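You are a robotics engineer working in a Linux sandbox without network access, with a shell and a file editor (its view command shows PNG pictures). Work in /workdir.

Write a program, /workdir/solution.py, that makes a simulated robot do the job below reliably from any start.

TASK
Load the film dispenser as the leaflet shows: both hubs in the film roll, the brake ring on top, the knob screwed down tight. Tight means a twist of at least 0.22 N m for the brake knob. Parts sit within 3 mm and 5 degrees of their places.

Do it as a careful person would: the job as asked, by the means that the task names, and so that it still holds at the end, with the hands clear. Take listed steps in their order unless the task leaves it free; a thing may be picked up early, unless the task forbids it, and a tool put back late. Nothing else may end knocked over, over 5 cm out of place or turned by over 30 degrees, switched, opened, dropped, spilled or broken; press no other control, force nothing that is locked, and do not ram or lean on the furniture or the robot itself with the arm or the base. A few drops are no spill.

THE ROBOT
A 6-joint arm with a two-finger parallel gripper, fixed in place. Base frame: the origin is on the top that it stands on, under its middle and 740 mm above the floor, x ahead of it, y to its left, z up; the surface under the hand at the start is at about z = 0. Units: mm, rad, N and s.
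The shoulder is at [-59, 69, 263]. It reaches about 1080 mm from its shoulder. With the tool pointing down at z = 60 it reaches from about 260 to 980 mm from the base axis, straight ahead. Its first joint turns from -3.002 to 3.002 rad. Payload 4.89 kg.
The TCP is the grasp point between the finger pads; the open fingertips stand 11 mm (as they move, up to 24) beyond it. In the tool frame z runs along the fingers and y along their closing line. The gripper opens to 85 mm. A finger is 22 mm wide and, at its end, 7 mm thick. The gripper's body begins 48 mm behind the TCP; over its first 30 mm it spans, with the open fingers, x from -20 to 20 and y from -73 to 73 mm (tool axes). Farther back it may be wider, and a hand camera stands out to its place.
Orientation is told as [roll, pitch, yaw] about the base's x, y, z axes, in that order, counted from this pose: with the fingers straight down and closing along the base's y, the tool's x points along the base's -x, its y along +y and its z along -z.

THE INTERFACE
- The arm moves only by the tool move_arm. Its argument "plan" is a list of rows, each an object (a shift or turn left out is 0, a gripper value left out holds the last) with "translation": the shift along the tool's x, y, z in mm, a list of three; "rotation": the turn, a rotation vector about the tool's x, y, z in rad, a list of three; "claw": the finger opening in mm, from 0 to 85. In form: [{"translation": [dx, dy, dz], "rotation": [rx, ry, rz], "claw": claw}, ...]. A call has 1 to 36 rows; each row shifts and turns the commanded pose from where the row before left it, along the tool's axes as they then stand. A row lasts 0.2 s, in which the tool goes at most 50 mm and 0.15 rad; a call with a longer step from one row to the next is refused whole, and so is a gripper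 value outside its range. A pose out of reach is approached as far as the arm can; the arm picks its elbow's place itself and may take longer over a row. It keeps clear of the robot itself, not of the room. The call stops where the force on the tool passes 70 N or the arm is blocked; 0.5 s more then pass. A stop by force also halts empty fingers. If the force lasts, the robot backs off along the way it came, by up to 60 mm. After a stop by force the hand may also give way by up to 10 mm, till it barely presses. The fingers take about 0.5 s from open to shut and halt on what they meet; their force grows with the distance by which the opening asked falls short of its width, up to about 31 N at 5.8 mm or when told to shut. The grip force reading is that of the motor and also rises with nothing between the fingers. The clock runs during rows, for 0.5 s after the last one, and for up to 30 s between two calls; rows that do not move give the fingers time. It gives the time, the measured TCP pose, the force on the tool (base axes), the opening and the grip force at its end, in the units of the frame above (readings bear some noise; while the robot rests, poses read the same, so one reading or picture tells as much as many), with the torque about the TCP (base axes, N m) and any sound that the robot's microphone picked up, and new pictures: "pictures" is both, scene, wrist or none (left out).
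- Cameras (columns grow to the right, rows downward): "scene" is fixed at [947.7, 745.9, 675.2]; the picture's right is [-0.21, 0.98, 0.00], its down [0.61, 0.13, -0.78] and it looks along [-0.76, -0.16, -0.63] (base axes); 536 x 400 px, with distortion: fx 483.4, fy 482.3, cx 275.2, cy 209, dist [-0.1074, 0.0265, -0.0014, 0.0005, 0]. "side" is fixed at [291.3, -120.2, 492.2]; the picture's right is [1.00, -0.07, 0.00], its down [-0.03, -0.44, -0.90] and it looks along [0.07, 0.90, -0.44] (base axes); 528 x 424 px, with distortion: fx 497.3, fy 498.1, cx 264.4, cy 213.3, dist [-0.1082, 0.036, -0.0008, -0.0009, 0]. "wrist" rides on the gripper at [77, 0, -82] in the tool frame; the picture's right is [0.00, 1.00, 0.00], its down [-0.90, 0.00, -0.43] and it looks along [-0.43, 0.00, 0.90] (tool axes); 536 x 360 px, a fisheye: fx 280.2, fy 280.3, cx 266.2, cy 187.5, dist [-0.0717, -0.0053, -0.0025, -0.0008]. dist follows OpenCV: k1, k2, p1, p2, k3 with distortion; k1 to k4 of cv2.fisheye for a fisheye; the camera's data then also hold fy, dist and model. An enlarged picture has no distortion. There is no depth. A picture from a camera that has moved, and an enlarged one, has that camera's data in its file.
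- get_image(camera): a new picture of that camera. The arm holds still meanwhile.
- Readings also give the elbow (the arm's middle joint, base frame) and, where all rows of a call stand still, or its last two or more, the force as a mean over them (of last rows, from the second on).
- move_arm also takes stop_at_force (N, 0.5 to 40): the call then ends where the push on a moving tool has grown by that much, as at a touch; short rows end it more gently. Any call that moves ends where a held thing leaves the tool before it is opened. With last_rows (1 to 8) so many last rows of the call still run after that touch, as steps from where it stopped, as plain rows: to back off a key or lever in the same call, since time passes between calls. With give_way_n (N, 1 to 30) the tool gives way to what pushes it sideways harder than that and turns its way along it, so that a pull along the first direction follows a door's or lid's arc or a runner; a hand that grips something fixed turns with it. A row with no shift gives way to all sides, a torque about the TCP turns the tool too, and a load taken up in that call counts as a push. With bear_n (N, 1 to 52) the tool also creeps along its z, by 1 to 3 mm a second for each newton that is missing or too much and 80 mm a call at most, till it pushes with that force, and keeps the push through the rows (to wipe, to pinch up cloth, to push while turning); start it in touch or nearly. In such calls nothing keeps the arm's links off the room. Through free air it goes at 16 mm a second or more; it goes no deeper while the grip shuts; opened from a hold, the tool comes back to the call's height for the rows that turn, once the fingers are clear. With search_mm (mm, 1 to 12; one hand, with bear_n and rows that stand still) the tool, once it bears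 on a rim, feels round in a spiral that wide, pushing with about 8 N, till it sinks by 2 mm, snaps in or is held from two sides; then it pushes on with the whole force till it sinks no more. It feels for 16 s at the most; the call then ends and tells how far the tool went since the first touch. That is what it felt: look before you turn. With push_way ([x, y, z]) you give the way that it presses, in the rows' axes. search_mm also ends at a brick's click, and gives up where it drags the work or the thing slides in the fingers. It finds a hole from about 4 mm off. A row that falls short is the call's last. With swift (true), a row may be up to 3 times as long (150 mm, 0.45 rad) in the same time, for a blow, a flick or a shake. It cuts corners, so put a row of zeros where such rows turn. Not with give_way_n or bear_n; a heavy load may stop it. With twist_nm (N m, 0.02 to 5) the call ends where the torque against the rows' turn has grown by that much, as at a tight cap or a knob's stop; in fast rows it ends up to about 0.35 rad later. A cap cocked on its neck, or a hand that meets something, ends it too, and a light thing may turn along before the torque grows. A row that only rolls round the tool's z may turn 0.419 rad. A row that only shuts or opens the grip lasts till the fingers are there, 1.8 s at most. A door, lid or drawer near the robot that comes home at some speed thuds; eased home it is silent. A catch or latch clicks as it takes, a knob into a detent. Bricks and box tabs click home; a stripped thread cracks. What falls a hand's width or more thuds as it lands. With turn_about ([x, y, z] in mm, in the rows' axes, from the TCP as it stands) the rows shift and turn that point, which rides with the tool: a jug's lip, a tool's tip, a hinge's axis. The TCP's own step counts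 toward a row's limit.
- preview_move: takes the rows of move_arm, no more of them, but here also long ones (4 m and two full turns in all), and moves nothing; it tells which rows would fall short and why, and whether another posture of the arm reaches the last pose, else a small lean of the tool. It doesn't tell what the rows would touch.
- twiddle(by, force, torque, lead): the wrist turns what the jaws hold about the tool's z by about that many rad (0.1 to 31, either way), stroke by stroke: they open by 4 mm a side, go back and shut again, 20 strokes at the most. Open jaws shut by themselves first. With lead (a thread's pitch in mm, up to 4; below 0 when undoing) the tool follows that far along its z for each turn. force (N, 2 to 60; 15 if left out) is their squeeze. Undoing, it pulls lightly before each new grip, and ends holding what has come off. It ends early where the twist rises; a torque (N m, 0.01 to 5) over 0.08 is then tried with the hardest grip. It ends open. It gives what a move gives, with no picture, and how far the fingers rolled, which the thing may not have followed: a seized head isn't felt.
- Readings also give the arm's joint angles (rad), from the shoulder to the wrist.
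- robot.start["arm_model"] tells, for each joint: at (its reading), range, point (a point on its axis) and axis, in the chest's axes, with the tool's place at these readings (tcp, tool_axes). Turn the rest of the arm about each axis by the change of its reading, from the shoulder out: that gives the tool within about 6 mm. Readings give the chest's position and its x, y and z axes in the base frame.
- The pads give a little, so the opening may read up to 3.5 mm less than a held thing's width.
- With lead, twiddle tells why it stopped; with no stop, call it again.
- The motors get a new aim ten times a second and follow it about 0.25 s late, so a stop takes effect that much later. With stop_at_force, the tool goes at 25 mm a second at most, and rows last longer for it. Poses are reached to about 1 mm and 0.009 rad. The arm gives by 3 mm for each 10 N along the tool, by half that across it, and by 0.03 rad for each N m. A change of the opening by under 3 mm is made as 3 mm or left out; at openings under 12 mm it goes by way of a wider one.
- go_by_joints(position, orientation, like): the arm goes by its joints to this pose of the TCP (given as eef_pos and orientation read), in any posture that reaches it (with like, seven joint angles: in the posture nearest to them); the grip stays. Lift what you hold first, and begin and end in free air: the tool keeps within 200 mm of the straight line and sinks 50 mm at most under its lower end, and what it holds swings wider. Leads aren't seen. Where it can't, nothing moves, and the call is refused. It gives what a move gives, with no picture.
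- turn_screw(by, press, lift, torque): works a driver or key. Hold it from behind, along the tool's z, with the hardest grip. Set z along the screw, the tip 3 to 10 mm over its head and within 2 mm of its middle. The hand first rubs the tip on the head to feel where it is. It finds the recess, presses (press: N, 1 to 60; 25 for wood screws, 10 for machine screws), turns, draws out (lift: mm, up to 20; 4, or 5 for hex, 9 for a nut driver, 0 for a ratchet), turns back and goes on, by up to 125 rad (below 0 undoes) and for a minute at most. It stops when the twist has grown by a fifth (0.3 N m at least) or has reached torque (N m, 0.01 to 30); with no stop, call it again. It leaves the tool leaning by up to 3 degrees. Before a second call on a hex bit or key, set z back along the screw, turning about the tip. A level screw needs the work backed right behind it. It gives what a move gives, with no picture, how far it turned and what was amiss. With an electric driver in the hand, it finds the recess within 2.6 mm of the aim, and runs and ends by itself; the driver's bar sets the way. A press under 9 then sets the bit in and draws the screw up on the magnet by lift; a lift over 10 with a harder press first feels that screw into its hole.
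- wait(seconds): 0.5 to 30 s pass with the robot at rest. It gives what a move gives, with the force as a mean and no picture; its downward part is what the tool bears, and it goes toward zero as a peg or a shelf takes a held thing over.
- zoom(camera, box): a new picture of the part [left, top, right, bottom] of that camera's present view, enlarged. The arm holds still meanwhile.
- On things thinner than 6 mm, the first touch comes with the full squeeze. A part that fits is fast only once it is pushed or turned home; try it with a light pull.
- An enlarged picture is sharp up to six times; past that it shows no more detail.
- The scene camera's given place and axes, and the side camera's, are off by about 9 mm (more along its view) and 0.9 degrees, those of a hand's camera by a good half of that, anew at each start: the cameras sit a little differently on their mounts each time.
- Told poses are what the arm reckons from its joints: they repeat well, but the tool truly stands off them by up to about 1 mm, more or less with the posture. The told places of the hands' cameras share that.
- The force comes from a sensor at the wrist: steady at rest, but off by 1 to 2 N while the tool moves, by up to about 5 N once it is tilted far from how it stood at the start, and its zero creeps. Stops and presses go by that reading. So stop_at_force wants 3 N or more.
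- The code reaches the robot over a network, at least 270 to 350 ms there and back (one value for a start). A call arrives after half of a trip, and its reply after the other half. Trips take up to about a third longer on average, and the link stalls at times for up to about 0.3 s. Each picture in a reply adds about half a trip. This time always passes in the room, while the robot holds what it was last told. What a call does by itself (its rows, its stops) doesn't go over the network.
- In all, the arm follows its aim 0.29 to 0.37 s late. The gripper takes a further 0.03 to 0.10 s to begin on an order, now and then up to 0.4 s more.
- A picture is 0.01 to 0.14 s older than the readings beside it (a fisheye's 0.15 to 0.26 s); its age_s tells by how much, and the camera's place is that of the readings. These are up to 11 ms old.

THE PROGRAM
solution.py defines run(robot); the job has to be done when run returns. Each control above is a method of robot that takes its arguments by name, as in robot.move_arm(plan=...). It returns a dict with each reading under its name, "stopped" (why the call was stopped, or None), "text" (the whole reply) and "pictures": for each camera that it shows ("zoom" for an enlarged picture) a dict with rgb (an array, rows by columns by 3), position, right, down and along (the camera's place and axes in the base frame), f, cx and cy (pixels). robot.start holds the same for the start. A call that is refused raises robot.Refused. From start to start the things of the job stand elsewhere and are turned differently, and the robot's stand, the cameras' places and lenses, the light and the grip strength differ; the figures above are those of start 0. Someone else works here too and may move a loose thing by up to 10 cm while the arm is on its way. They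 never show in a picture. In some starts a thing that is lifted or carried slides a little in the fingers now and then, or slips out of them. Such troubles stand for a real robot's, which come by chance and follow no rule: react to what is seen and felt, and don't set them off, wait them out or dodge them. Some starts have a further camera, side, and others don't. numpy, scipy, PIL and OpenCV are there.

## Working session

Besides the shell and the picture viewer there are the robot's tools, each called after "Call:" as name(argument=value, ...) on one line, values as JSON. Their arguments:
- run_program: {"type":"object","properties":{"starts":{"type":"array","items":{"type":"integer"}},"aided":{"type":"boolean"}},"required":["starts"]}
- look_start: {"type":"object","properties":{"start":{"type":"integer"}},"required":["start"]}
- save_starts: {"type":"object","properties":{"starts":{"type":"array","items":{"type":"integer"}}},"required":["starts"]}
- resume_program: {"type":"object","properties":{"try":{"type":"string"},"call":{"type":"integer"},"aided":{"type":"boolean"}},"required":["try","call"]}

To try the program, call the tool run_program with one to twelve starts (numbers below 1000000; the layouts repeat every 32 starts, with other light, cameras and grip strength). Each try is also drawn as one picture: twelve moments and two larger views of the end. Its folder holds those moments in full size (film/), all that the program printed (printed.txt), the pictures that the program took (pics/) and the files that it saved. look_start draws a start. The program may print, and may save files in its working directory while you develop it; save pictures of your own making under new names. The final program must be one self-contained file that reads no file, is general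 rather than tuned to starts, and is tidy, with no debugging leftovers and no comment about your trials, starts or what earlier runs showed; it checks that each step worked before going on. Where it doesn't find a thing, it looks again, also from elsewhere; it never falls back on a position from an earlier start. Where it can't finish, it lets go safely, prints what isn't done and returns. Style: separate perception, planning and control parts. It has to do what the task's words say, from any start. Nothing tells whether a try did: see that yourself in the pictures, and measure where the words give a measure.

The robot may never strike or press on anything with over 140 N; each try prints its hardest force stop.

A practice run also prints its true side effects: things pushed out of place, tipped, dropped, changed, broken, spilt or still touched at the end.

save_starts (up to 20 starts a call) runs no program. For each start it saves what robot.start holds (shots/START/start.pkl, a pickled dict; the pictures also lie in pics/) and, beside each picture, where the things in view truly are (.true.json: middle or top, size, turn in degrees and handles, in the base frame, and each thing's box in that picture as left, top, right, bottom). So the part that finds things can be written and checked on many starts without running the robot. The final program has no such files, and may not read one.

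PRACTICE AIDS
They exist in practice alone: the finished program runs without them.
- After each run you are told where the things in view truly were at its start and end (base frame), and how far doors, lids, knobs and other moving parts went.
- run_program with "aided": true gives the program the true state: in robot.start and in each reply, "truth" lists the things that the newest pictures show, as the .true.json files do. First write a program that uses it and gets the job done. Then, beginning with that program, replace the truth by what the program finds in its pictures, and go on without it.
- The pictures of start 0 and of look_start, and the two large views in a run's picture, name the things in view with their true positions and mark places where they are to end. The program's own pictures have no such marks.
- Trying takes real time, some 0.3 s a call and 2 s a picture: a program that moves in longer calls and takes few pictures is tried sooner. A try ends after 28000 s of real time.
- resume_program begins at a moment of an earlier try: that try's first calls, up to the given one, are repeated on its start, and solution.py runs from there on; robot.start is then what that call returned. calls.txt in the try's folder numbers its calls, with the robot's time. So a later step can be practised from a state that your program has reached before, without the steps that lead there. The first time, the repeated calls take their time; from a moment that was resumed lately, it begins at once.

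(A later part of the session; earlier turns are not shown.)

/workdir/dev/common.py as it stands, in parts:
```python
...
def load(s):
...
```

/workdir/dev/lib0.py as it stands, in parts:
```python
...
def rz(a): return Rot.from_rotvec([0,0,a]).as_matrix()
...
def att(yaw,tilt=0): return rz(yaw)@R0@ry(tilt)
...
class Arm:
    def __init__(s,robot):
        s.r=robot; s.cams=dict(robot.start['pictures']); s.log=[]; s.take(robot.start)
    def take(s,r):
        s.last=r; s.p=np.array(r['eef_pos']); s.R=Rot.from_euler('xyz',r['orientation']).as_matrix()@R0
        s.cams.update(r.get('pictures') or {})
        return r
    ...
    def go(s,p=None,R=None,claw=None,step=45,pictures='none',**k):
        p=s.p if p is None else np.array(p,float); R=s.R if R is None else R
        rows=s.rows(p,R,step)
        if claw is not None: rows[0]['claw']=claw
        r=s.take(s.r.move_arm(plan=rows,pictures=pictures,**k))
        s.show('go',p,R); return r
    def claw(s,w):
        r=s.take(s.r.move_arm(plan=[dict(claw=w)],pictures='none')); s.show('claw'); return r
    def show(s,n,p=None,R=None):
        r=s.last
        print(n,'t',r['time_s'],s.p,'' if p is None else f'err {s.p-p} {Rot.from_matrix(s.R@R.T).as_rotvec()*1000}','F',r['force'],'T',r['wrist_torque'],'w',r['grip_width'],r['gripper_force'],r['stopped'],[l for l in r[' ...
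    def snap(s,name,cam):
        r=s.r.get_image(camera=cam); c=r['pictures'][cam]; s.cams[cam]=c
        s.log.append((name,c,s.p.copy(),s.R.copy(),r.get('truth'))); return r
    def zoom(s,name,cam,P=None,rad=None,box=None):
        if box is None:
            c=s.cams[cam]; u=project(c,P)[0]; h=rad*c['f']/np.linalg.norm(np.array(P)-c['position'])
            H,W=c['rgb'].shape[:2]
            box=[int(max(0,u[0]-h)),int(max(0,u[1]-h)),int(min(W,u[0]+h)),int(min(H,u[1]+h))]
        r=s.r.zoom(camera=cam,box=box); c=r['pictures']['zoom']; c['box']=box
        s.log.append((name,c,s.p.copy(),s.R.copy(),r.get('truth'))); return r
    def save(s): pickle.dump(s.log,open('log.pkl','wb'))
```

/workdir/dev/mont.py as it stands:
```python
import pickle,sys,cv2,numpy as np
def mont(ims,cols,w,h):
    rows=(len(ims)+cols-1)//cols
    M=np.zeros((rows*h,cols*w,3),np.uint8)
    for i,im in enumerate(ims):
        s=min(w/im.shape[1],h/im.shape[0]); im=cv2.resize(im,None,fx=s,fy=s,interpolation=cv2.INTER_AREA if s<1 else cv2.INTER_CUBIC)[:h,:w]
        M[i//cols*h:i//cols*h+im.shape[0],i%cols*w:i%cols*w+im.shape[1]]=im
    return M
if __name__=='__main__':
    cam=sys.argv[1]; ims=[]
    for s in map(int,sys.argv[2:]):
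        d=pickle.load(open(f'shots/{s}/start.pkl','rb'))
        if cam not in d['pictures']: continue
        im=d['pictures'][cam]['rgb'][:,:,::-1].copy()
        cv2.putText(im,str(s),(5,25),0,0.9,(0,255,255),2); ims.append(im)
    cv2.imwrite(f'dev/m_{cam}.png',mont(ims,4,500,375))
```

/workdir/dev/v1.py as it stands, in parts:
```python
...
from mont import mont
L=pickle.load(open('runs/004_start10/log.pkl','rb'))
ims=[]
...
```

View /workdir/dev/a.png

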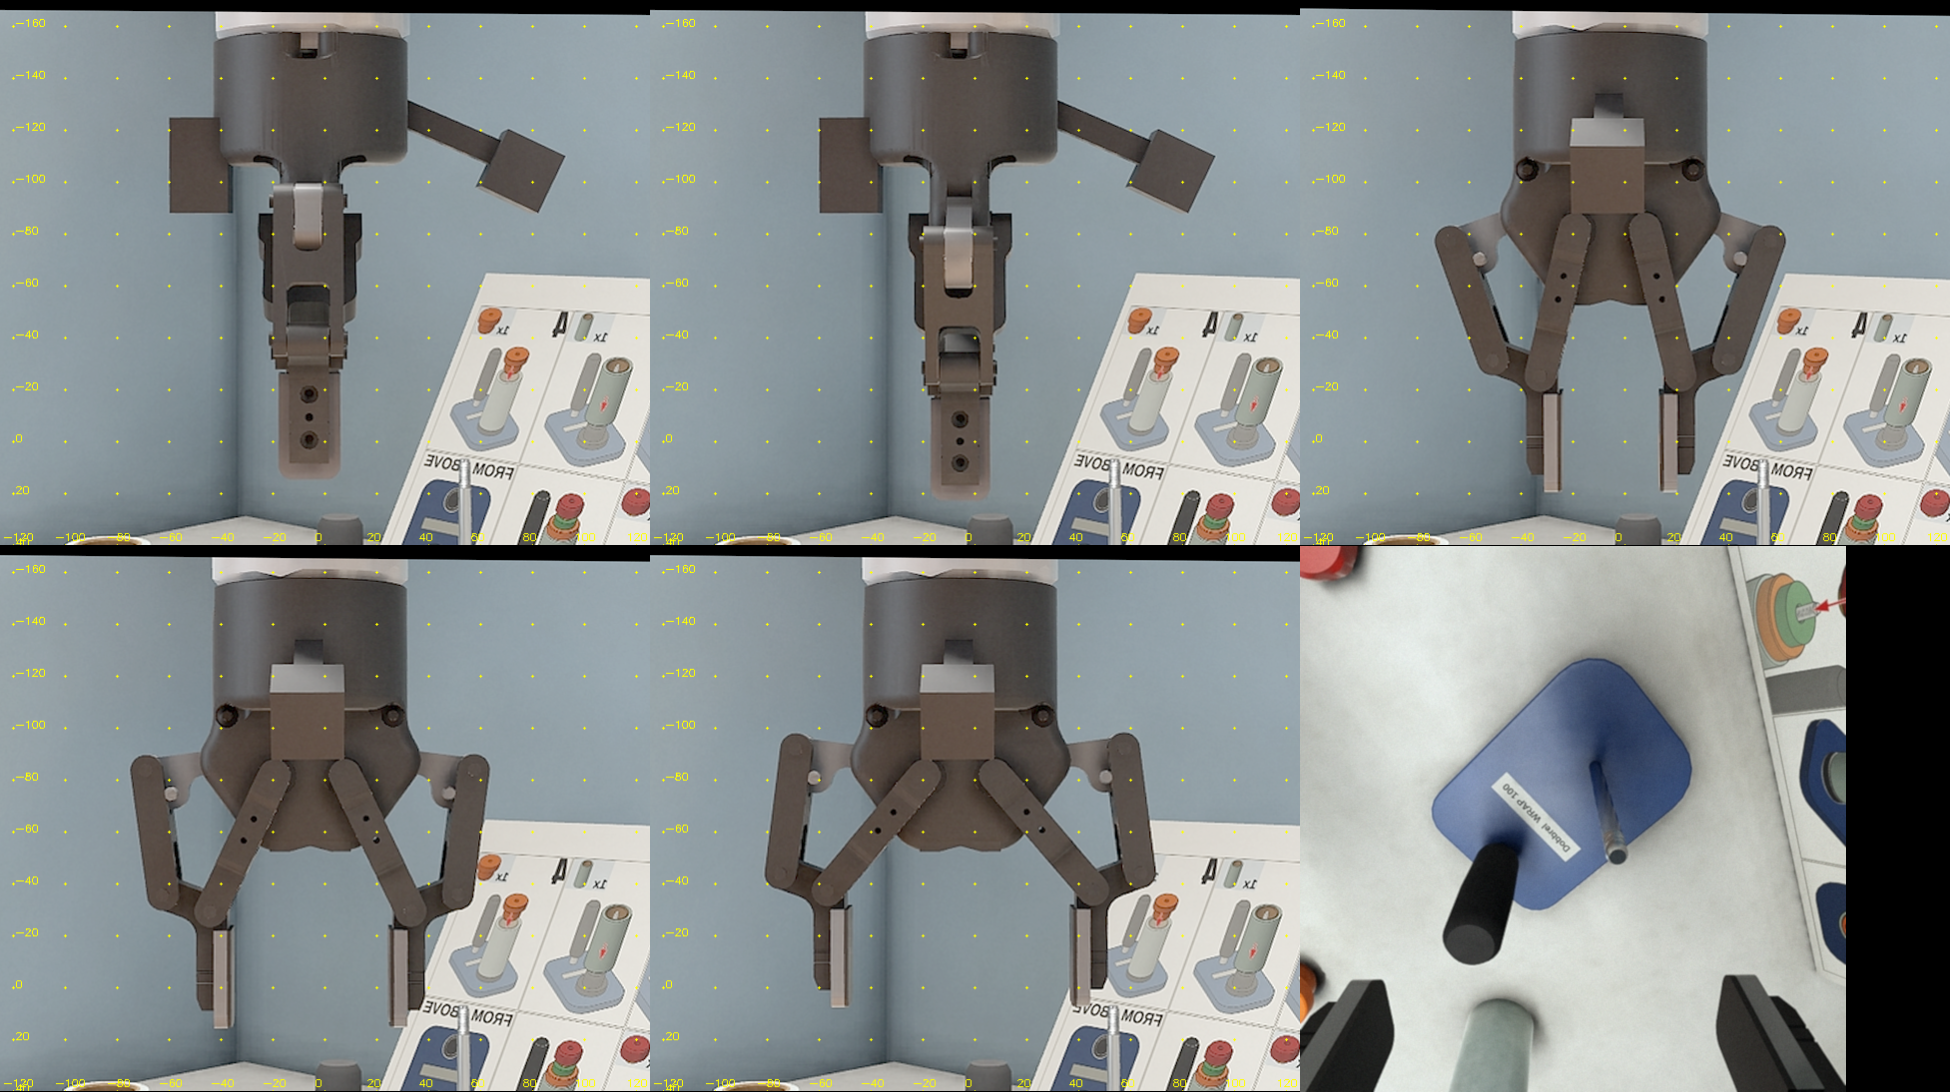

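```bash
cd /workdir; cat > dev/e2.py <<'E'
def run(robot):
    a=Arm(robot)
    try: job(a,robot)
    finally: a.save()
def truth(a):
    r=a.snap('scene','side'); T={t['name']:t for t in r['truth']}
    return T
def job(a,robot):
    T={t['name']:t for t in robot.start['truth']}
    D=T['film dispenser']; S=np.array(D['centre'])+rz(np.radians(D['yaw']))@[0,-22.5,0]; S[2]=0
    Z=np.array([0,0,1.])
    # calibration views
    O=np.array(T['orange hub']['centre']);O[2]=0
    for yaw,h,tilt in [(-2,220,0),(-2,130,0),(-.4,130,0),(1.1,130,0),(1.1,60,0.3)]:
        a.go(O+h*Z,att(yaw,tilt)); a.zoom('orange hub','wrist',O+20*Z,45)
    a.go(O+220*Z,att(0))
    for yaw in [0,1.5]:
        a.go(S+200*Z,att(yaw)); a.zoom('film dispenser','wrist',S+100*Z,90)
    #name, grip height, grip depth, tilt, yaw, seat, width
    for n,gh,gd,tilt,yaw,seat,w,H in [('black hub',22,15,0.42,0,14,37,32),('stretch film roll',88,5,0,0,24,56,100),('orange hub',28,14,0,0,102,50,34),('brake ring',5,19.5,0,0,136,36,10),('brake knob',15,14,0,0,146,42,25)]:
        print('=====',n)
        T.update(truth(a)); P=np.array(T[n]['centre']);P[2]=0
        R=att(yaw,tilt); off=-R[:,2]*gd+gh*Z
        a.go(P+220*Z,R,claw=85)
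        a.zoom(n,'wrist',P+H/2*Z,70)
        a.go(P+off+50*Z,R,claw=min(85,w+24)); r=a.zoom(n,'wrist',P+H*.7*Z,50)
        T.update({t['name']:t for t in r['truth']}); P=np.array(T[n]['centre']);P[2]=0
        a.go(P+off+50*Z,R)
        a.go(P+off,R,stop_at_force=8)
        a.claw(0)
        a.zoom(n+' gripped','wrist',P+H*.7*Z,50)
        a.go(P+off+175*Z,R)
        R=att(np.radians(D['yaw'])+np.pi/2,tilt); off=-R[:,2]*gd+gh*Z
        back=rz(np.radians(D['yaw'])+np.pi/2)@[60,0,0]
        a.go(S+off+175*Z+back,R)
        a.zoom('film dispenser','wrist',S+100*Z,90)
        r=a.zoom(n+' held','wrist',S+back+(175+H*.7)*Z,50); T.update({t['name']:t for t in r['truth']}); print(T[n],'expected',a.p-off)
        a.go(S+off+166*Z,R)
        a.go(S+off+166*Z,R)
        a.zoom('side','scene',S+140*Z,110)
        r=a.go(S+off+max(seat-3,145)*Z,R,stop_at_force=4,step=3)
        print('bottom at',(a.p-off)[2])
        if n!='brake knob':
            r=a.go(S+off+(seat-4)*Z,R,stop_at_force=8,step=5)
            print('bottom at',(a.p-off)[2]); print(truth(a).get(n))
            a.zoom('side','scene',S+100*Z,110)
            a.claw(w+16)
            a.go(a.p+(200-a.p[2])*Z,R,stop_at_force=8)
            print(truth(a).get(n))
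        else:
            a.zoom('side','scene',S+150*Z,50)
            for i in range(4):
                r=a.take(robot.twiddle(by=12,force=15,torque=0.3,lead=2)); a.show('tw'); print(r.keys()); print(truth(a))
                a.zoom('side','scene',S+150*Z,50)
            a.go(a.p+80*Z)
E
cat dev/lib0.py dev/e2.py > solution.py
```

```text
(no output)
```

Call:
run_program(starts=[15], aided=true)

```text
start 15: the program ran to its end; ended at 218 s after 138 calls; force stops 0; side effects: none; picture: runs/005_start15/film.png
truly, at the start (base frame, mm): film dispenser middle [470.0, -239.0, 80.0], turned -3.0 degrees; black hub middle [397.0, -67.0, 16.0], turned 35.0 degrees; stretch film roll middle [593.0, -365.0, 50.0], turned -114.0 degrees; orange hub middle [693.0, -301.0, 17.0], turned -130.0 degrees; brake ring middle [578.0, -68.0, 5.0], turned 157.0 degrees; brake knob middle [251.0, -233.0, 13.0], turned 97.0 degrees; leaflet middle [773.0, 5.0, 133.0], turned -42.0 degrees
truly, at the end (base frame, mm): 
 tool changed by as much as was asked; the commanded pose now lies on the row's line, as far along as the tool got ["joints allow a turn about the tool's z of: [5.411, -0.698]", "stopped in row 4: the force on the tool changed by as much as was asked; the commanded pose now lies on the row's line, as far along as the tool got"]
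bottom at 159.9
tw t 204.1 [ 469.7 -262.2  185.3]  F [0.4, -0.1, 0.5] T [0.0, 0.05, 0.01] w 0.0 17.0 the grip shut on nothing ['mean force: [0.37, 0.03, 0.42]', 'heard: thud', 'fingers rolled: 5.061', 'strokes: 2', 'stopped: the grip shut on nothing']
dict_keys(['stopped', 'text', 'time_s', 'eef_pos', 'orientation', 'force', 'mean force', 'wrist_torque', 'grip_width', 'gripper_force', 'joint angles', 'elbow', 'chest position', 'chest axes', 'heard', 'fingers rolled', 'strokes', 'truth', 'pictures'])
{}
tw t 207.7 [ 469.7 -262.2  185.3]  F [0.3, 0.0, 0.4] T [-0.03, 0.02, 0.01] w 0.0 17.2 the jaws are shut, and hold nothing ['mean force: [0.39, 0.01, 0.39]', 'fingers rolled: 0.0', 'strokes: 0', 'stopped: the jaws are shut, and hold nothing']
dict_keys(['stopped', 'text', 'time_s', 'eef_pos', 'orientation', 'force', 'mean force', 'wrist_torque', 'grip_width', 'gripper_force', 'joint angles', 'elbow', 'chest position', 'chest axes', 'fingers rolled', 'strokes', 'truth', 'pictures'])
{}
tw t 211.2 [ 469.7 -262.2  185.3]  F [0.5, 0.1, 0.6] T [-0.03, 0.05, 0.01] w 0.0 17.1 the jaws are shut, and hold nothing ['mean force: [0.36, 0.02, 0.4]', 'fingers rolled: 0.0', 'strokes: 0', 'stopped: the jaws are shut, and hold nothing']
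dict_keys(['stopped', 'text', 'time_s', 'eef_pos', 'orientation', 'force', 'mean force', 'wrist_torque', 'grip_width', 'gripper_force', 'joint angles', 'elbow', 'chest position', 'chest axes', 'fingers rolled', 'strokes', 'truth', 'pictures'])
{}
tw t 215.0 [ 469.7 -262.2  185.3]  F [0.4, 0.2, 0.4] T [-0.04, 0.04, 0.01] w 0.0 17.0 the jaws are shut, and hold nothing ['mean force: [0.37, 0.03, 0.44]', 'fingers rolled: 0.0', 'strokes: 0', 'stopped: the jaws are shut, and hold nothing']
dict_keys(['stopped', 'text', 'time_s', 'eef_pos', 'orientation', 'force', 'mean force', 'wrist_torque', 'grip_width', 'gripper_force', 'joint angles', 'elbow', 'chest position', 'chest axes', 'fingers rolled', 'strokes', 'truth', 'pictures'])
{}
go t 217.4 [ 469.1 -261.3  265.7] err [-0.6  0.9  0.4] [-1.84  0.78  0.01] F [0.4, 0.2, -0.2] T [-0.03, 0.03, -0.02] w 0.0 17.1 None ["joints allow a turn about the tool's z of: [3.491, -2.618]"]
```

```bash
cd /workdir; sed -e 's/"joints allow a turn[^"]*",\? \?//' -e 's/the force on the tool changed by as much as was asked; the commanded pose now lies on the row.s line, as far along as the tool got/FORCE/g' runs/005_start15/printed.txt | cut -c1-220 | sed -n 9,105p
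```

```text
===== black hub
go t 29.5 [397.3 -67.7 221. ] err [ 0.3 -0.7  1. ] [-0.  1.  2.] F [0.4, -0.7, -1.9] T [0.06, 0.15, -0.06] w 85.3 0.0 None []
go t 31.8 [402.8 -66.4  85. ] err [-0.32  0.6  -0.7 ] [ 1.83  2.   -5.82] F [0.5, -0.6, -1.3] T [0.05, 0.12, -0.05] w 61.2 0.1 None []
go t 33.6 [403.5 -67.2  86.4] err [ 0.38 -0.2   0.7 ] [-0.  1.  3.] F [0.6, -0.2, -1.4] T [0.0, 0.17, -0.03] w 61.2 0.0 None []
go t 36.6 [402.9 -66.7  35.9] err [-0.22  0.3   0.2 ] [-0.  1.  2.] F [0.6, -0.7, -1.0] T [0.06, 0.14, -0.05] w 61.2 0.0 None []
claw t 38.8 [402.9 -66.7  35.9]  F [0.6, -1.0, -1.1] T [0.1, 0.13, -0.07] w 36.4 21.2 None ['mean force: [0.64, -0.87, -0.81]', ]
go t 41.1 [402.4 -67.1 210.9] err [-0.72 -0.1   0.2 ] [ 1.82 -3.   -3.81] F [-0.2, 0.0, -2.0] T [-0.03, 0.07, -0.04] w 36.4 20.7 None []
go t 43.8 [ 454.7 -163.2  210.2] err [-17.58  32.24  -0.5 ] [   0.98   -0.25 -391.44] F [0.5, 0.2, -0.7] T [-0.09, 0.08, 0.0] w 0.0 15.7 stopped in row 9: the held thing left the tool; the commanded pose is now the measu
{'name': 'black hub', 'centre': [440.0, -118.0, 16.0], 'size': [56.0, 56.0, 32.0], 'yaw': 69.0, 'tilt': 0, 'foot_top_z': [0.0, 32.0]} expected [ 454.38 -169.31  174.5 ]
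go t 46.5 [ 469.1 -255.5  201.9] err [-0.04 -0.14  0.2 ] [ 0.9  -1.88  2.38] F [0.2, 0.9, 0.3] T [-0.11, 0.01, 0.0] w 0.0 15.3 None []
go t 47.6 [ 469.2 -255.2  201.9] err [0.06 0.16 0.2 ] [-1.14 -2.68  1.79] F [0.3, 1.1, 0.1] T [-0.14, 0.02, 0.0] w 0.0 15.5 None []
go t 51.0 [ 469.1 -254.9  182.7] err [-0.04  0.46  2.  ] [-1.09 -1.77  1.38] F [0.9, 0.5, 0.9] T [-0.02, 0.07, -0.02] w 0.0 15.4 stopped in row 8: FORCE ["stopped in row 8: FORCE"]
bottom at 147.00366589531535
go t 52.4 [ 469.1 -254.8  182.7] err [ -0.04   0.56 137.  ] [-1.09 -1.77  1.38] F [0.6, 0.8, 0.8] T [-0.04, 0.07, -0.02] w 0.0 14.7 stopped in row 2: FORCE ["stopped in row 2: FORCE"]
bottom at 147.00366589531535
{'name': 'black hub', 'centre': [440.0, -118.0, 16.0], 'size': [56.0, 56.0, 32.0], 'yaw': 69.0, 'tilt': 0, 'foot_top_z': [0.0, 32.0]}
claw t 55.0 [ 469.2 -255.   182.7]  F [0.5, 0.3, 0.5] T [-0.01, 0.06, -0.02] w 53.0 0.0 None ['mean force: [0.51, 0.43, 0.41]', ]
go t 56.7 [ 469.  -254.9  200. ] err [-0.2  0.1  0. ] [-2.25 -4.44 -6.39] F [0.6, 0.6, 0.2] T [-0.06, 0.05, -0.04] w 53.0 0.0 None []
{'name': 'black hub', 'centre': [440.0, -118.0, 16.0], 'size': [56.0, 56.0, 32.0], 'yaw': 69.0, 'tilt': 0, 'foot_top_z': [0.0, 32.0]}
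===== stretch film roll
go t 61.2 [ 593.5 -364.6  219.7] err [ 0.5  0.4 -0.3] [0. 7. 0.] F [0.1, 0.0, -0.3] T [-0.04, 0.0, -0.02] w 85.3 0.2 None []
go t 63.1 [ 593.4 -365.1  142.8] err [ 0.4 -0.1 -0.2] [-2. -2. -0.] F [0.9, 0.1, 0.8] T [-0.04, 0.11, 0.0] w 79.9 0.0 None []
go t 64.8 [ 592.9 -365.4  142.7] err [-0.1 -0.4 -0.3] [-2. -2. -0.] F [0.8, 0.4, 0.9] T [-0.08, 0.1, 0.0] w 79.9 0.1 None []
go t 67.8 [ 593.  -364.4   93.1] err [0.  0.6 0.1] [-2. -2. -0.] F [0.3, -0.4, -0.6] T [0.04, 0.04, 0.01] w 79.9 0.0 None []
claw t 69.9 [ 593.1 -364.5   93.6]  F [0.5, 0.6, 0.2] T [-0.05, 0.09, 0.0] w 56.1 20.7 None ['mean force: [0.42, 0.39, 0.15]', ]
go t 72.2 [ 592.2 -365.   267.8] err [-0.8  0.  -0.2] [ 2.  5. -0.] F [0.4, 0.6, -1.2] T [-0.11, 0.05, -0.01] w 56.1 21.1 None []
go t 75.4 [ 472.3 -201.9  266.3] err [ 0.34 -0.35 -1.7 ] [-3.26 -4.84 -0.43] F [0.2, 0.0, -1.1] T [-0.01, 0.01, -0.01] w 56.1 20.9 None []
{'name': 'stretch film roll', 'centre': [473.0, -203.0, 223.0], 'size': [56.0, 56.0, 100.0], 'yaw': -27.0, 'tilt': 0, 'foot_top_z': [173.0, 273.0]} expected [ 472.3 -201.9  173.3]
go t 77.9 [ 468.4 -261.8  259.8] err [-0.42 -0.33  0.8 ] [ 1.73 -5.1  -1.44] F [0.9, 0.4, -1.5] T [-0.06, 0.13, 0.0] w 56.1 20.7 None []
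go t 79.1 [ 469.1 -260.9  259.1] err [0.28 0.57 0.1 ] [5.14 2.75 6.57] F [0.2, 0.1, -1.3] T [-0.04, 0.03, 0.0] w 56.1 20.9 None []
go t 82.2 [ 468.8 -262.   237.6] err [-0.02 -0.53 -0.4 ] [-3.    0.16 -0.44] F [0.4, -0.3, -0.3] T [0.03, 0.05, 0.01] w 56.1 20.4 None []
bottom at 144.6
go t 88.2 [ 469.  -262.5  113.3] err [ 0.18 -1.03  0.3 ] [-3.    0.16 -0.44] F [1.1, 0.0, -0.8] T [-0.02, 0.13, 0.01] w 56.1 20.3 None []
bottom at 20.299999999999997
{'name': 'stretch film roll', 'centre': [469.0, -263.0, 69.0], 'size': [56.0, 56.0, 100.0], 'yaw': -27.0, 'tilt': 0, 'foot_top_z': [19.0, 119.0]}
claw t 90.8 [ 469.  -262.6  112.9]  F [0.8, -0.1, 0.5] T [0.01, 0.09, 0.0] w 72.4 0.0 None ['mean force: [0.92, -0.05, 0.13]', ]
go t 95.2 [ 468.6 -262.4  200.2] err [-0.4  0.2  0.2] [-3.    0.16 -0.44] F [0.2, 0.1, 0.2] T [-0.02, 0.02, -0.02] w 72.4 0.2 None []
{'name': 'stretch film roll', 'centre': [470.0, -264.0, 64.0], 'size': [56.0, 56.0, 100.0], 'yaw': -28.0, 'tilt': 0, 'foot_top_z': [14.0, 114.0]}
===== orange hub
go t 99.5 [ 682.8 -363.7  219.5] err [-0.2 -0.7 -0.5] [ 5.02  4.98 -7.01] F [0.2, 0.4, 0.4] T [-0.08, 0.01, -0.01] w 85.3 0.1 None []
go t 101.6 [ 684.  -363.4   92.4] err [ 1.  -0.4  0.4] [ 2.01 -2.99  5.  ] F [0.5, 0.3, 0.2] T [-0.06, 0.05, 0.0] w 74.5 0.1 None []
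go t 103.4 [ 682.8 -362.9   91.5] err [-0.2  0.1 -0.5] [ 1.99 -3.   -4.  ] F [0.6, 0.2, 0.1] T [-0.04, 0.08, 0.0] w 74.5 0.0 None []
go t 106.3 [ 682.9 -363.    41.6] err [-0.1  0.  -0.4] [-5.    1.99  5.  ] F [0.8, -0.4, 0.3] T [0.03, 0.09, 0.0] w 74.5 0.0 None []
claw t 108.3 [ 682.9 -363.    41.6]  F [0.3, -0.6, 0.3] T [0.08, 0.04, 0.0] w 49.6 21.1 None ['mean force: [0.56, -0.49, 0.42]', ]
go t 110.6 [ 682.9 -362.9  216.9] err [-0.1  0.1 -0.1] [-2. -3. -3.] F [0.6, 0.0, -0.2] T [-0.02, 0.07, -0.01] w 0.0 17.8 stopped in row 4: the held thing left the tool; the commanded pose is now the measured one ['heard
go t 113.8 [ 471.7 -201.8  216.7] err [-0.26 -0.25 -0.3 ] [ 4.89 -2.25  3.56] F [0.4, -0.5, 0.6] T [0.07, 0.04, -0.01] w 0.0 17.1 None []
{'name': 'orange hub', 'centre': [683.0, -363.0, 17.0], 'size': [50.0, 50.0, 34.0], 'yaw': -129.0, 'tilt': 0, 'foot_top_z': [0.0, 34.0]} expected [ 471.7 -201.8  174.7]
go t 116.2 [ 469.  -261.5  207.9] err [ 0.18 -0.03 -0.1 ] [ 0.22  3.99 -7.44] F [0.7, 0.5, 0.0] T [-0.08, 0.08, -0.01] w 0.0 17.1 None []
go t 117.3 [ 468.9 -261.   208. ] err [0.08 0.47 0.  ] [-7.2  -3.63  1.58] F [0.8, 0.6, -0.1] T [-0.09, 0.12, -0.01] w 0.0 17.3 None []
go t 120.5 [ 469.2 -261.2  188.2] err [0.38 0.27 1.2 ] [ 4.99 -0.26  2.56] F [0.8, -0.1, 0.1] T [0.02, 0.1, 0.01] w 0.0 17.2 None []
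bottom at 146.2
go t 122.0 [ 469.4 -261.4  184.4] err [ 0.58  0.07 44.4 ] [ 4.99 -0.26  2.56] F [0.6, -1.2, 1.3] T [0.09, 0.05, 0.0] w 0.0 17.0 stopped in row 3: FORCE ["stopped in row 3: FORCE"]
bottom at 142.4
None
claw t 124.7 [ 469.3 -261.3  184.5]  F [0.9, -0.2, 0.0] T [0.03, 0.11, -0.01] w 66.3 0.1 None ['mean force: [0.83, -0.11, 0.02]', ]
go t 126.3 [ 469.3 -261.3  199.7] err [ 0.   0.  -0.3] [-2.79  4.15  1.56] F [0.7, -0.1, -0.7] T [0.01, 0.08, -0.02] w 66.3 0.1 None []
None
===== brake ring
go t 130.9 [578.3 -68.8 220.3] err [ 0.3 -0.8  0.3] [ 2. -2. -4.] F [0.3, -0.5, 0.5] T [0.04, 0.02, -0.01] w 85.3 0.0 None []
go t 133.2 [577.7 -68.3  74.7] err [-0.3 -0.3  0.2] [ 4.   -2.01 -4.  ] F [0.8, 0.1, 0.3] T [-0.02, 0.11, 0.0] w 60.5 0.0 None []
go t 134.9 [577.7 -68.4  74.7] err [-0.3 -0.4  0.2] [-5.    1.99  5.  ] F [0.5, 0.4, 0.3] T [-0.07, 0.07, 0.0] w 60.5 0.3 None []
go t 137.9 [578.7 -67.7  23.9] err [ 0.7  0.3 -0.6] [ 2.99 -4.   -2.99] F [0.6, 0.0, -0.1] T [-0.01, 0.06, 0.0] w 60.5 0.0 None []
claw t 139.3 [578.7 -67.7  24.1]  F [0.7, -0.3, 0.5] T [0.0, 0.09, 0.0] w 35.7 20.9 None ['mean force: [0.57, -0.08, 0.37]', ]
go t 141.6 [577.6 -68.3 199.2] err [-0.4 -0.3 -0.3] [ 7.   -1.98  5.01] F [1.0, 0.3, -0.1] T [-0.05, 0.13, -0.01] w 35.4 21.1 None []
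go t 144.8 [ 471.8 -201.6  200.2] err [-0.16 -0.05  0.7 ] [-6.94  1.37 -2.44] F [0.7, -0.1, -0.5] T [0.01, 0.09, -0.01] w 35.4 20.4 None []
{'name': 'brake ring', 'centre': [578.0, -68.0, 5.0], 'size': [36.0, 36.0, 10.0], 'yaw': 157.0, 'tilt': 0, 'foot_top_z': [0.0, 10.0]} expected [ 471.8 -201.6  175.7]
go t 147.2 [ 468.6 -261.2  190.6] err [-0.22  0.27  0.1 ] [ 2.73 -5.15 -1.44] F [0.5, 0.4, 0.1] T [-0.08, 0.07, -0.01] w 35.4 21.1 None []
go t 148.4 [ 468.7 -261.3  190.5] err [-0.12  0.17  0.  ] [-1.52  9.09 -1.45] F [0.5, 0.5, 0.3] T [-0.09, 0.08, -0.01] w 35.4 21.1 None []
go t 150.7 [ 468.9 -261.5  184.2] err [ 0.08 -0.03 14.7 ] [-2.73  5.15 -0.44] F [0.9, 0.3, -0.1] T [-0.06, 0.12, 0.01] w 35.4 20.6 stopped in row 4: FORCE ["stopped in row 4: FORCE"]
bottom at 159.7
go t 152.1 [ 468.6 -261.1  182.8] err [-0.22  0.37 26.3 ] [-1.84  3.1  -0.44] F [0.5, 0.0, -0.2] T [-0.01, 0.06, -0.02] w 34.7 20.8 stopped in row 3: FORCE ["stopped in row 3: FORCE"]
bottom at 158.3
None
claw t 154.6 [ 468.6 -261.2  183. ]  F [0.6, 0.0, 0.3] T [-0.01, 0.06, -0.01] w 52.0 0.0 None ['mean force: [0.58, 0.1, 0.2]', 'heard: thud']
go t 156.4 [ 468.7 -261.2  200.2] err [0.1 0.  0.2] [-7.15 -2.63  0.57] F [1.0, 0.5, -0.1] T [-0.08, 0.13, -0.02] w 52.0 0.1 None []
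None
===== brake knob
go t 160.6 [ 251.3 -233.2  220.2] err [ 0.3 -0.2  0.2] [5. 0. 0.] F [0.7, 0.4, 0.0] T [-0.05, 0.09, 0.0] w 85.3 0.1 None []
go t 162.9 [ 250.1 -233.7   79.1] err [-0.9 -0.7  0.1] [-0.  2.  3.] F [0.6, 0.0, 0.8] T [-0.02, 0.07, 0.01] w 66.0 0.0 None []
go t 164.7 [ 251.5 -233.2   79.3] err [ 0.5 -0.2  0.3] [-2. -0.  3.] F [0.4, -0.1, 0.2] T [-0.01, 0.04, 0.0] w 66.0 0.0 None []
go t 167.7 [ 251.  -232.7   28.7] err [ 0.   0.3 -0.3] [ 0.  2. -5.] F [0.4, -0.1, 0.8] T [0.0, 0.04, 0.0] w 66.0 0.1 None []
claw t 169.7 [ 251.  -232.6   28.8]  F [0.6, 0.2, 0.4] T [-0.03, 0.08, 0.0] w 41.5 20.7 None ['mean force: [0.49, 0.06, 0.54]', ]
go t 172.0 [ 250.7 -232.9  204.3] err [-0.3  0.1  0.3] [ 2. -2.  3.] F [0.2, 0.1, -0.9] T [-0.02, 0.01, -0.02] w 41.5 20.4 None []
go t 175.2 [ 472.2 -201.5  202.8] err [ 0.24  0.05 -1.2 ] [0.   0.   3.56] F [0.3, -0.3, -0.2] T [0.0, 0.02, -0.01] w 41.5 20.2 None []
{'name': 'brake knob', 'centre': [251.0, -233.0, 13.0], 'size': [42.0, 42.0, 25.0], 'yaw': 97.0, 'tilt': 0, 'foot_top_z': [0.0, 25.0]} expected [ 472.2 -201.5  173.8]
go t 177.7 [ 468.1 -262.2  195.7] err [-0.72 -0.73  0.7 ] [-2.11 -1.89 -6.43] F [0.6, 0.4, -0.1] T [-0.07, 0.08, -0.01] w 41.5 20.3 None []
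go t 178.8 [ 469.7 -261.2  195.4] err [0.88 0.27 0.4 ] [-2.    0.1   1.56] F [0.4, 0.0, -0.5] T [-0.02, 0.04, -0.01] w 41.5 21.3 None []
go t 181.2 [ 468.8 -262.   188.9] err [-0.02 -0.53 14.9 ] [-2.1  -1.89  1.57] F [0.6, 0.6, 0.6] T [-0.11, 0.05, 0.01] w 41.5 20.5 stopped in row 4: FORCE ["stopped in row 4: FORCE"]
bottom at 159.9
tw t 204.1 [ 469.7 -262.2  185.3]  F [0.4, -0.1, 0.5] T [0.0, 0.05, 0.01] w 0.0 17.0 the grip shut on nothing ['mean force: [0.37, 0.03, 0.42]', 'heard: thud', 'fingers rolled: 5.061', 'strokes: 2', 'stopped: the grip sh
dict_keys(['stopped', 'text', 'time_s', 'eef_pos', 'orientation', 'force', 'mean force', 'wrist_torque', 'grip_width', 'gripper_force', 'joint angles', 'elbow', 'chest position', 'chest axes', 'heard', 'fingers rolled', 
{}
tw t 207.7 [ 469.7 -262.2  185.3]  F [0.3, 0.0, 0.4] T [-0.03, 0.02, 0.01] w 0.0 17.2 the jaws are shut, and hold nothing ['mean force: [0.39, 0.01, 0.39]', 'fingers rolled: 0.0', 'strokes: 0', 'stopped: the jaws are shu
dict_keys(['stopped', 'text', 'time_s', 'eef_pos', 'orientation', 'force', 'mean force', 'wrist_torque', 'grip_width', 'gripper_force', 'joint angles', 'elbow', 'chest position', 'chest axes', 'fingers rolled', 'strokes'
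{}
tw t 211.2 [ 469.7 -262.2  185.3]  F [0.5, 0.1, 0.6] T [-0.03, 0.05, 0.01] w 0.0 17.1 the jaws are shut, and hold nothing ['mean force: [0.36, 0.02, 0.4]', 'fingers rolled: 0.0', 'strokes: 0', 'stopped: the jaws are shut
dict_keys(['stopped', 'text', 'time_s', 'eef_pos', 'orientation', 'force', 'mean force', 'wrist_torque', 'grip_width', 'gripper_force', 'joint angles', 'elbow', 'chest position', 'chest axes', 'fingers rolled', 'strokes'
```

View /workdir/runs/005_start15/film.png

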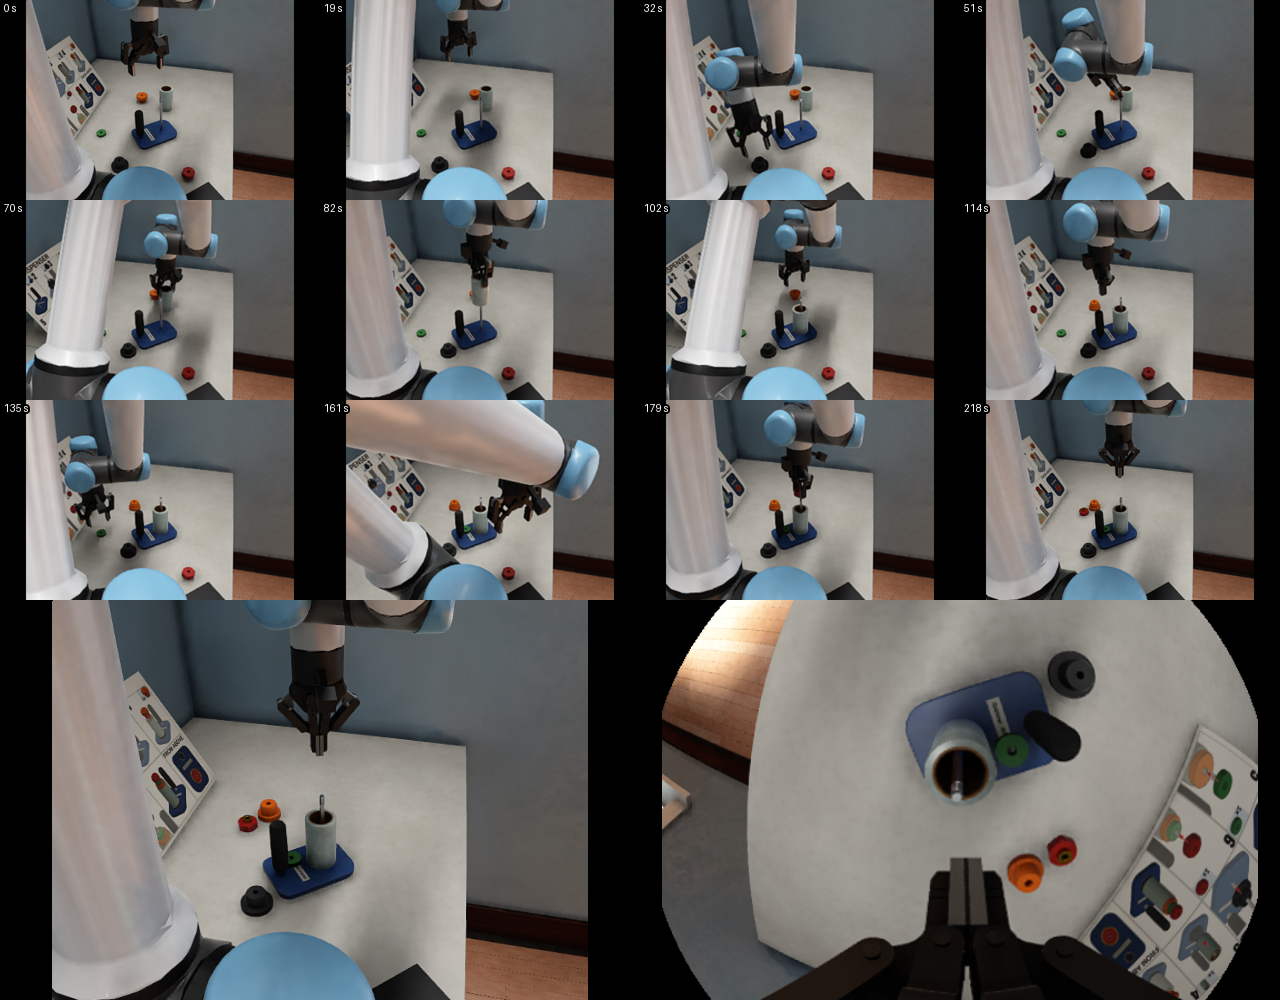

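```bash
cd /workdir; grep -n "left the tool" runs/005_start15/printed.txt | cut -c100-; cat > dev/v2.py <<'E'
import sys; sys.path.insert(0,'dev')
from lib0 import *
from mont import mont
L=pickle.load(open(sys.argv[1]+'/log.pkl','rb'))
ims=[]
for i,(n,c,p,R,t) in enumerate(L):
    if n=='scene': continue
    if len(sys.argv)>2 and str(i) not in sys.argv[2:]: continue
    im=c['rgb'][:,:,::-1].copy(); cv2.putText(im,f'{i} {n}',(5,25),0,.9,(0,255,255),2); ims.append(im)
k=7 if len(ims)>24 else 6 if len(ims)>12 else 4 if len(ims)>6 else 3
cv2.imwrite('dev/a.png',mont(ims,k,min(536,1960//k),min(536,1960//k)))
E
python3 dev/v2.py runs/005_start15
```

```text
2, -0.7] T [-0.09, 0.08, 0.0] w 0.0 15.7 stopped in row 9: the held thing left the tool; the commanded pose is now the measured one ["joints allow a turn about the tool's z of: [4.538, -1.396]", 'heard: thud', 'stopped in row 9: the held thing left the tool; the commanded pose is now the measured one']
, 0.07, -0.01] w 0.0 17.8 stopped in row 4: the held thing left the tool; the commanded pose is now the measured one ["joints allow a turn about the tool's z of: [3.665, -2.269]", 'heard: thud', 'stopped in row 4: the held thing left the tool; the commanded pose is now the measured one']
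```

View /workdir/dev/a.png

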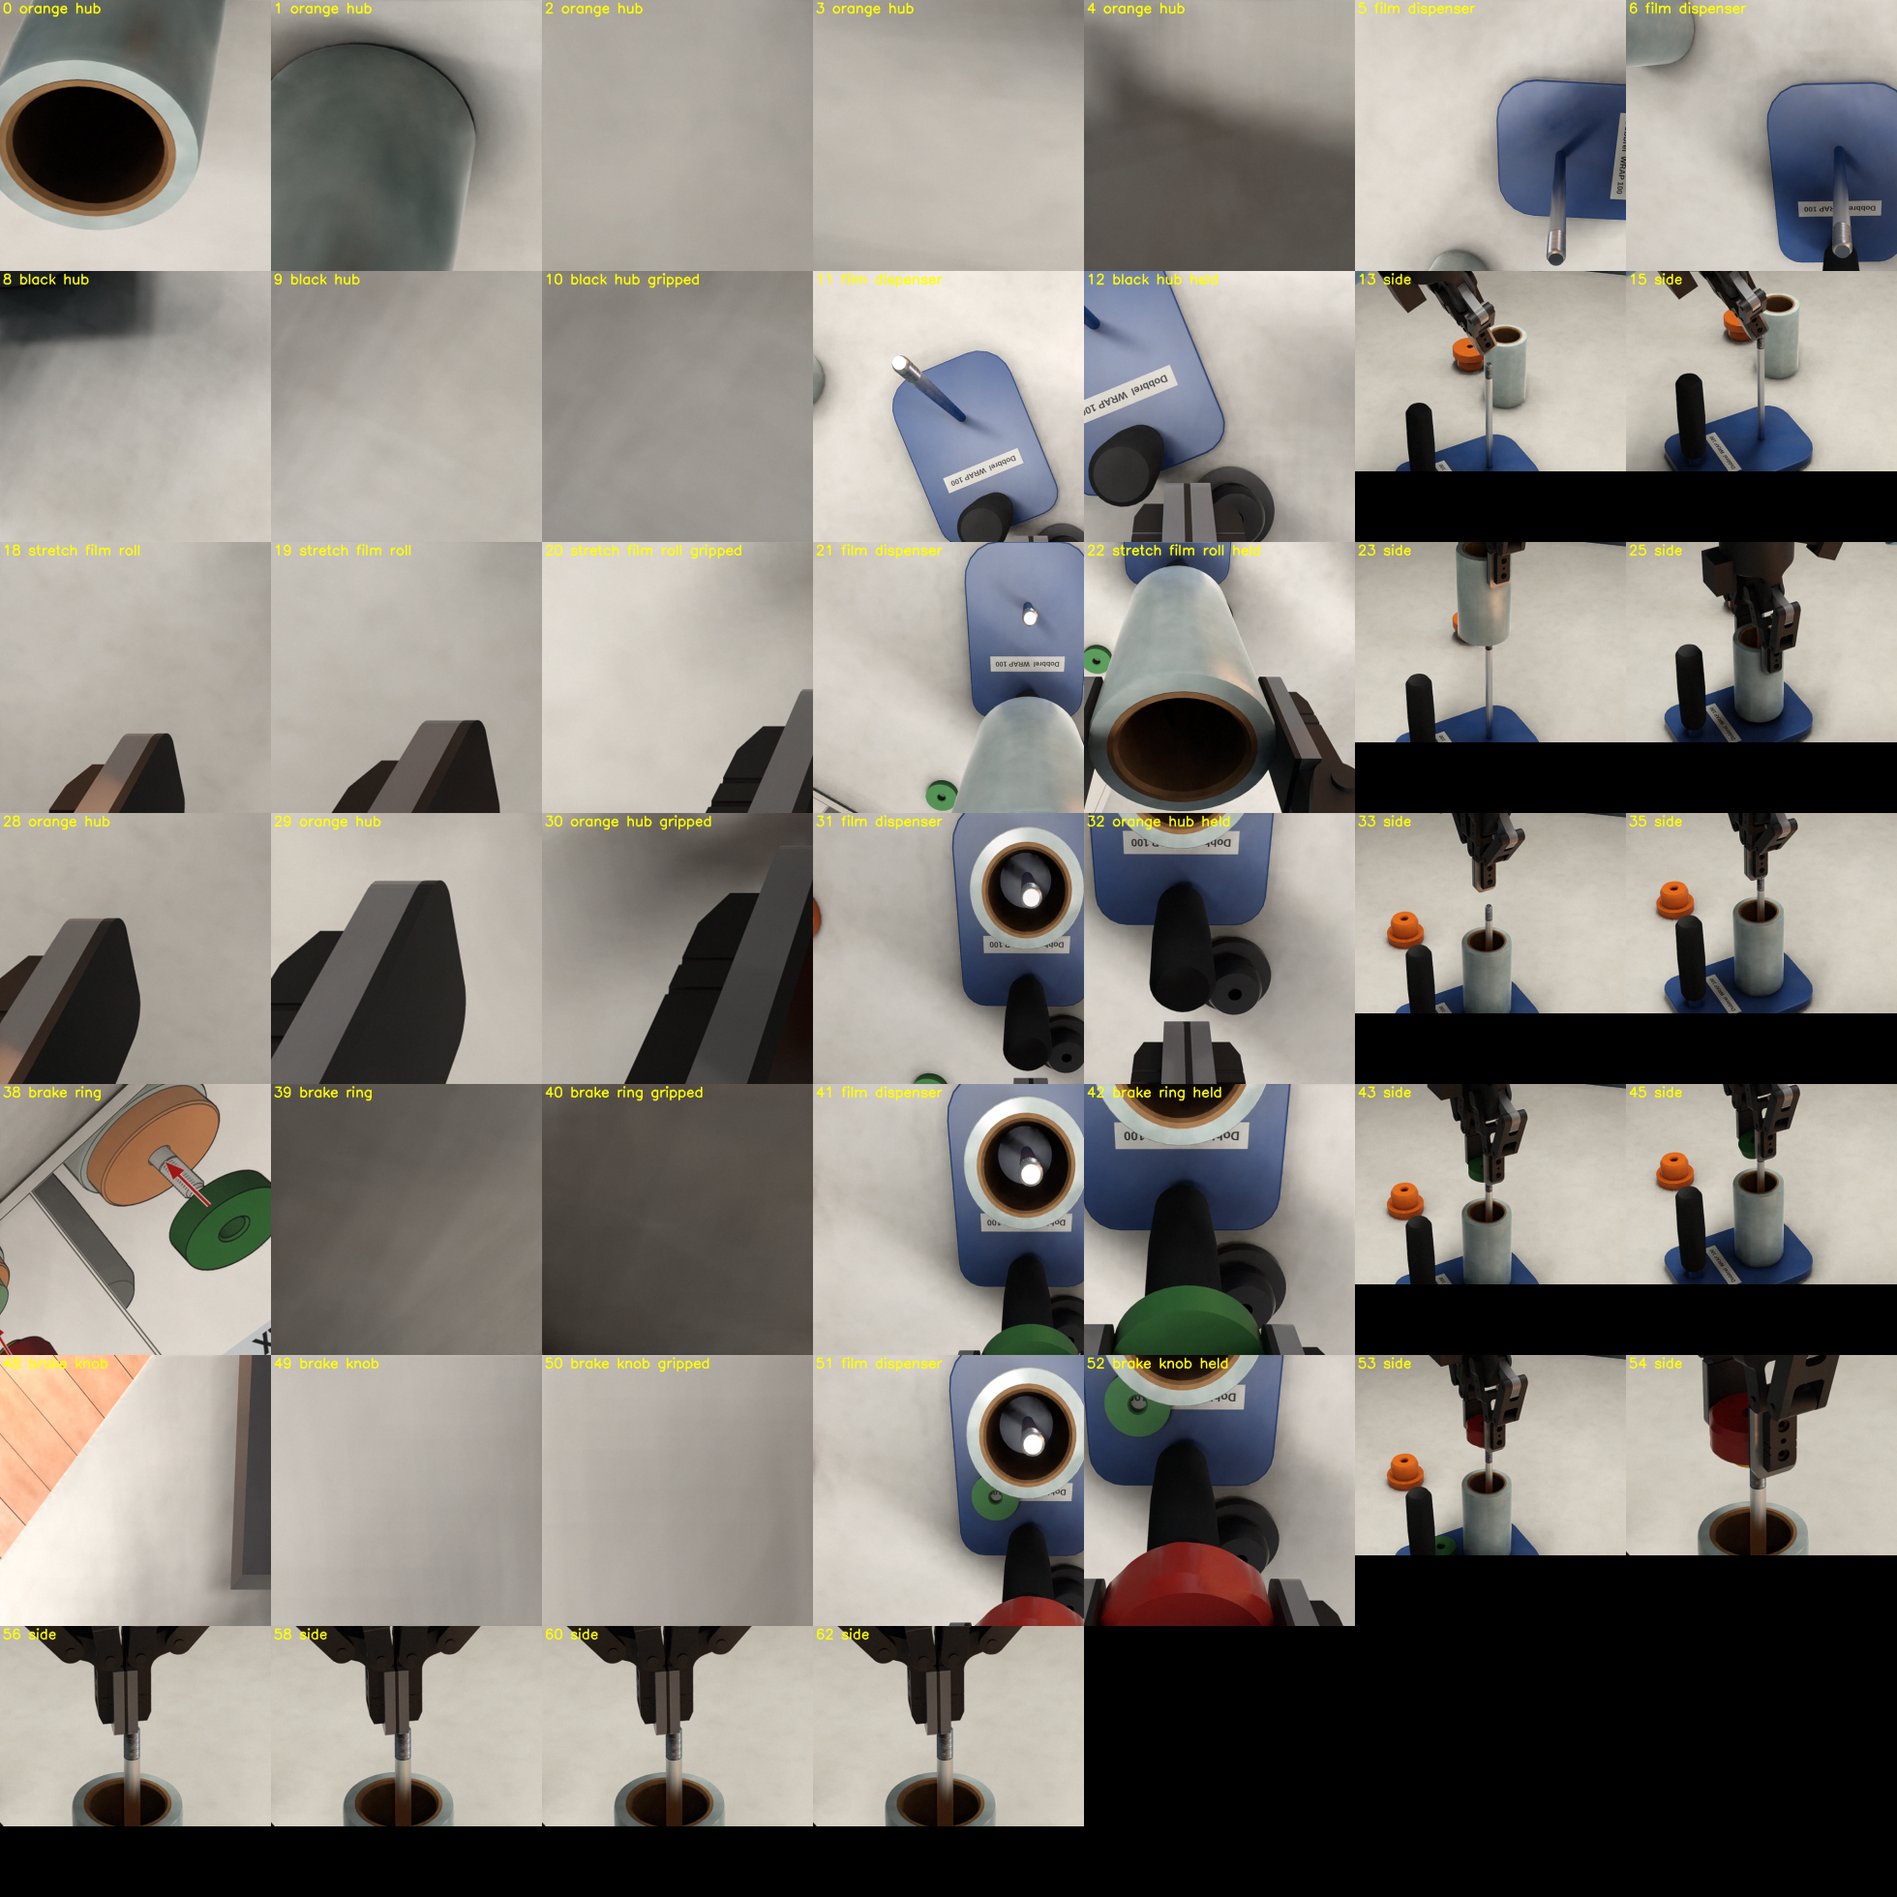

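```bash
cd /workdir; python3 - <<'E'
s=open('dev/lib0.py').read()
s=s.replace("s.log=[]; s.take(robot.start)","""s.log=[]; s.take(robot.start)
        w=s.cams['wrist']; s.mount={k:s.R.T@(w[k]-(s.p if k=='position' else 0)) for k in('position','right','down','along')}""")
s=s.replace("c=s.cams[cam]; u=","""c=s.cams[cam]
            if cam=='wrist': c={**c,**{k:s.R@v+(s.p if k=='position' else 0) for k,v in s.mount.items()}}
            u=""")
s=s.replace("r['stopped'],[l","(r['stopped'] or '')[:60],[l").replace("not in('time_s',","not in('stopped',\"joints allow a turn about the tool's z of\",'time_s',")
open('dev/lib0.py','w').write(s)
E
cat > dev/e3.py <<'E'
def run(robot):
    a=Arm(robot)
    try: job(a,robot)
    finally: a.save()
def job(a,robot):
    T={t['name']:t for t in robot.start['truth']}
    D=T['film dispenser']; S=np.array(D['centre'])+rz(np.radians(D['yaw']))@[0,-22.5,0]; S[2]=0
    Z=np.array([0,0,1.])
    for yaw,off in [(-.6,0),(1.2,50),(2.8,-30)]:
        a.go(S+200*Z+rz(yaw)@[off,0,0],att(yaw)); a.zoom('film dispenser','wrist',S+80*Z,130); a.zoom('tip','wrist',S+155*Z,22)
    for n,H in [('brake knob',25),('black hub',32),('brake ring',10),('stretch film roll',100),('orange hub',34)]:
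        for yaw,h,tilt in [(2.2,110,-.3),(-.8,50,0),(.9,30,-.6)]:
            if n=='orange hub': tilt=-.45; yaw=.9+(yaw-.9)*.4
            P=np.array(T[n]['centre']);P[2]=0
            if h==110: a.go(P+220*Z,att(yaw,tilt))
            a.go(P+(H+h+(50 if n=='brake ring' else 0))*Z,att(yaw,tilt)); r=a.zoom(n,'wrist',P+H*.6*Z,70 if H==100 else 40)
            T.update({t['name']:t for t in r['truth']})
        a.go(P+220*Z)
        a.snap('wide','wrist')
E
cat dev/lib0.py dev/e3.py > solution.py
```

```text
(no output)
```

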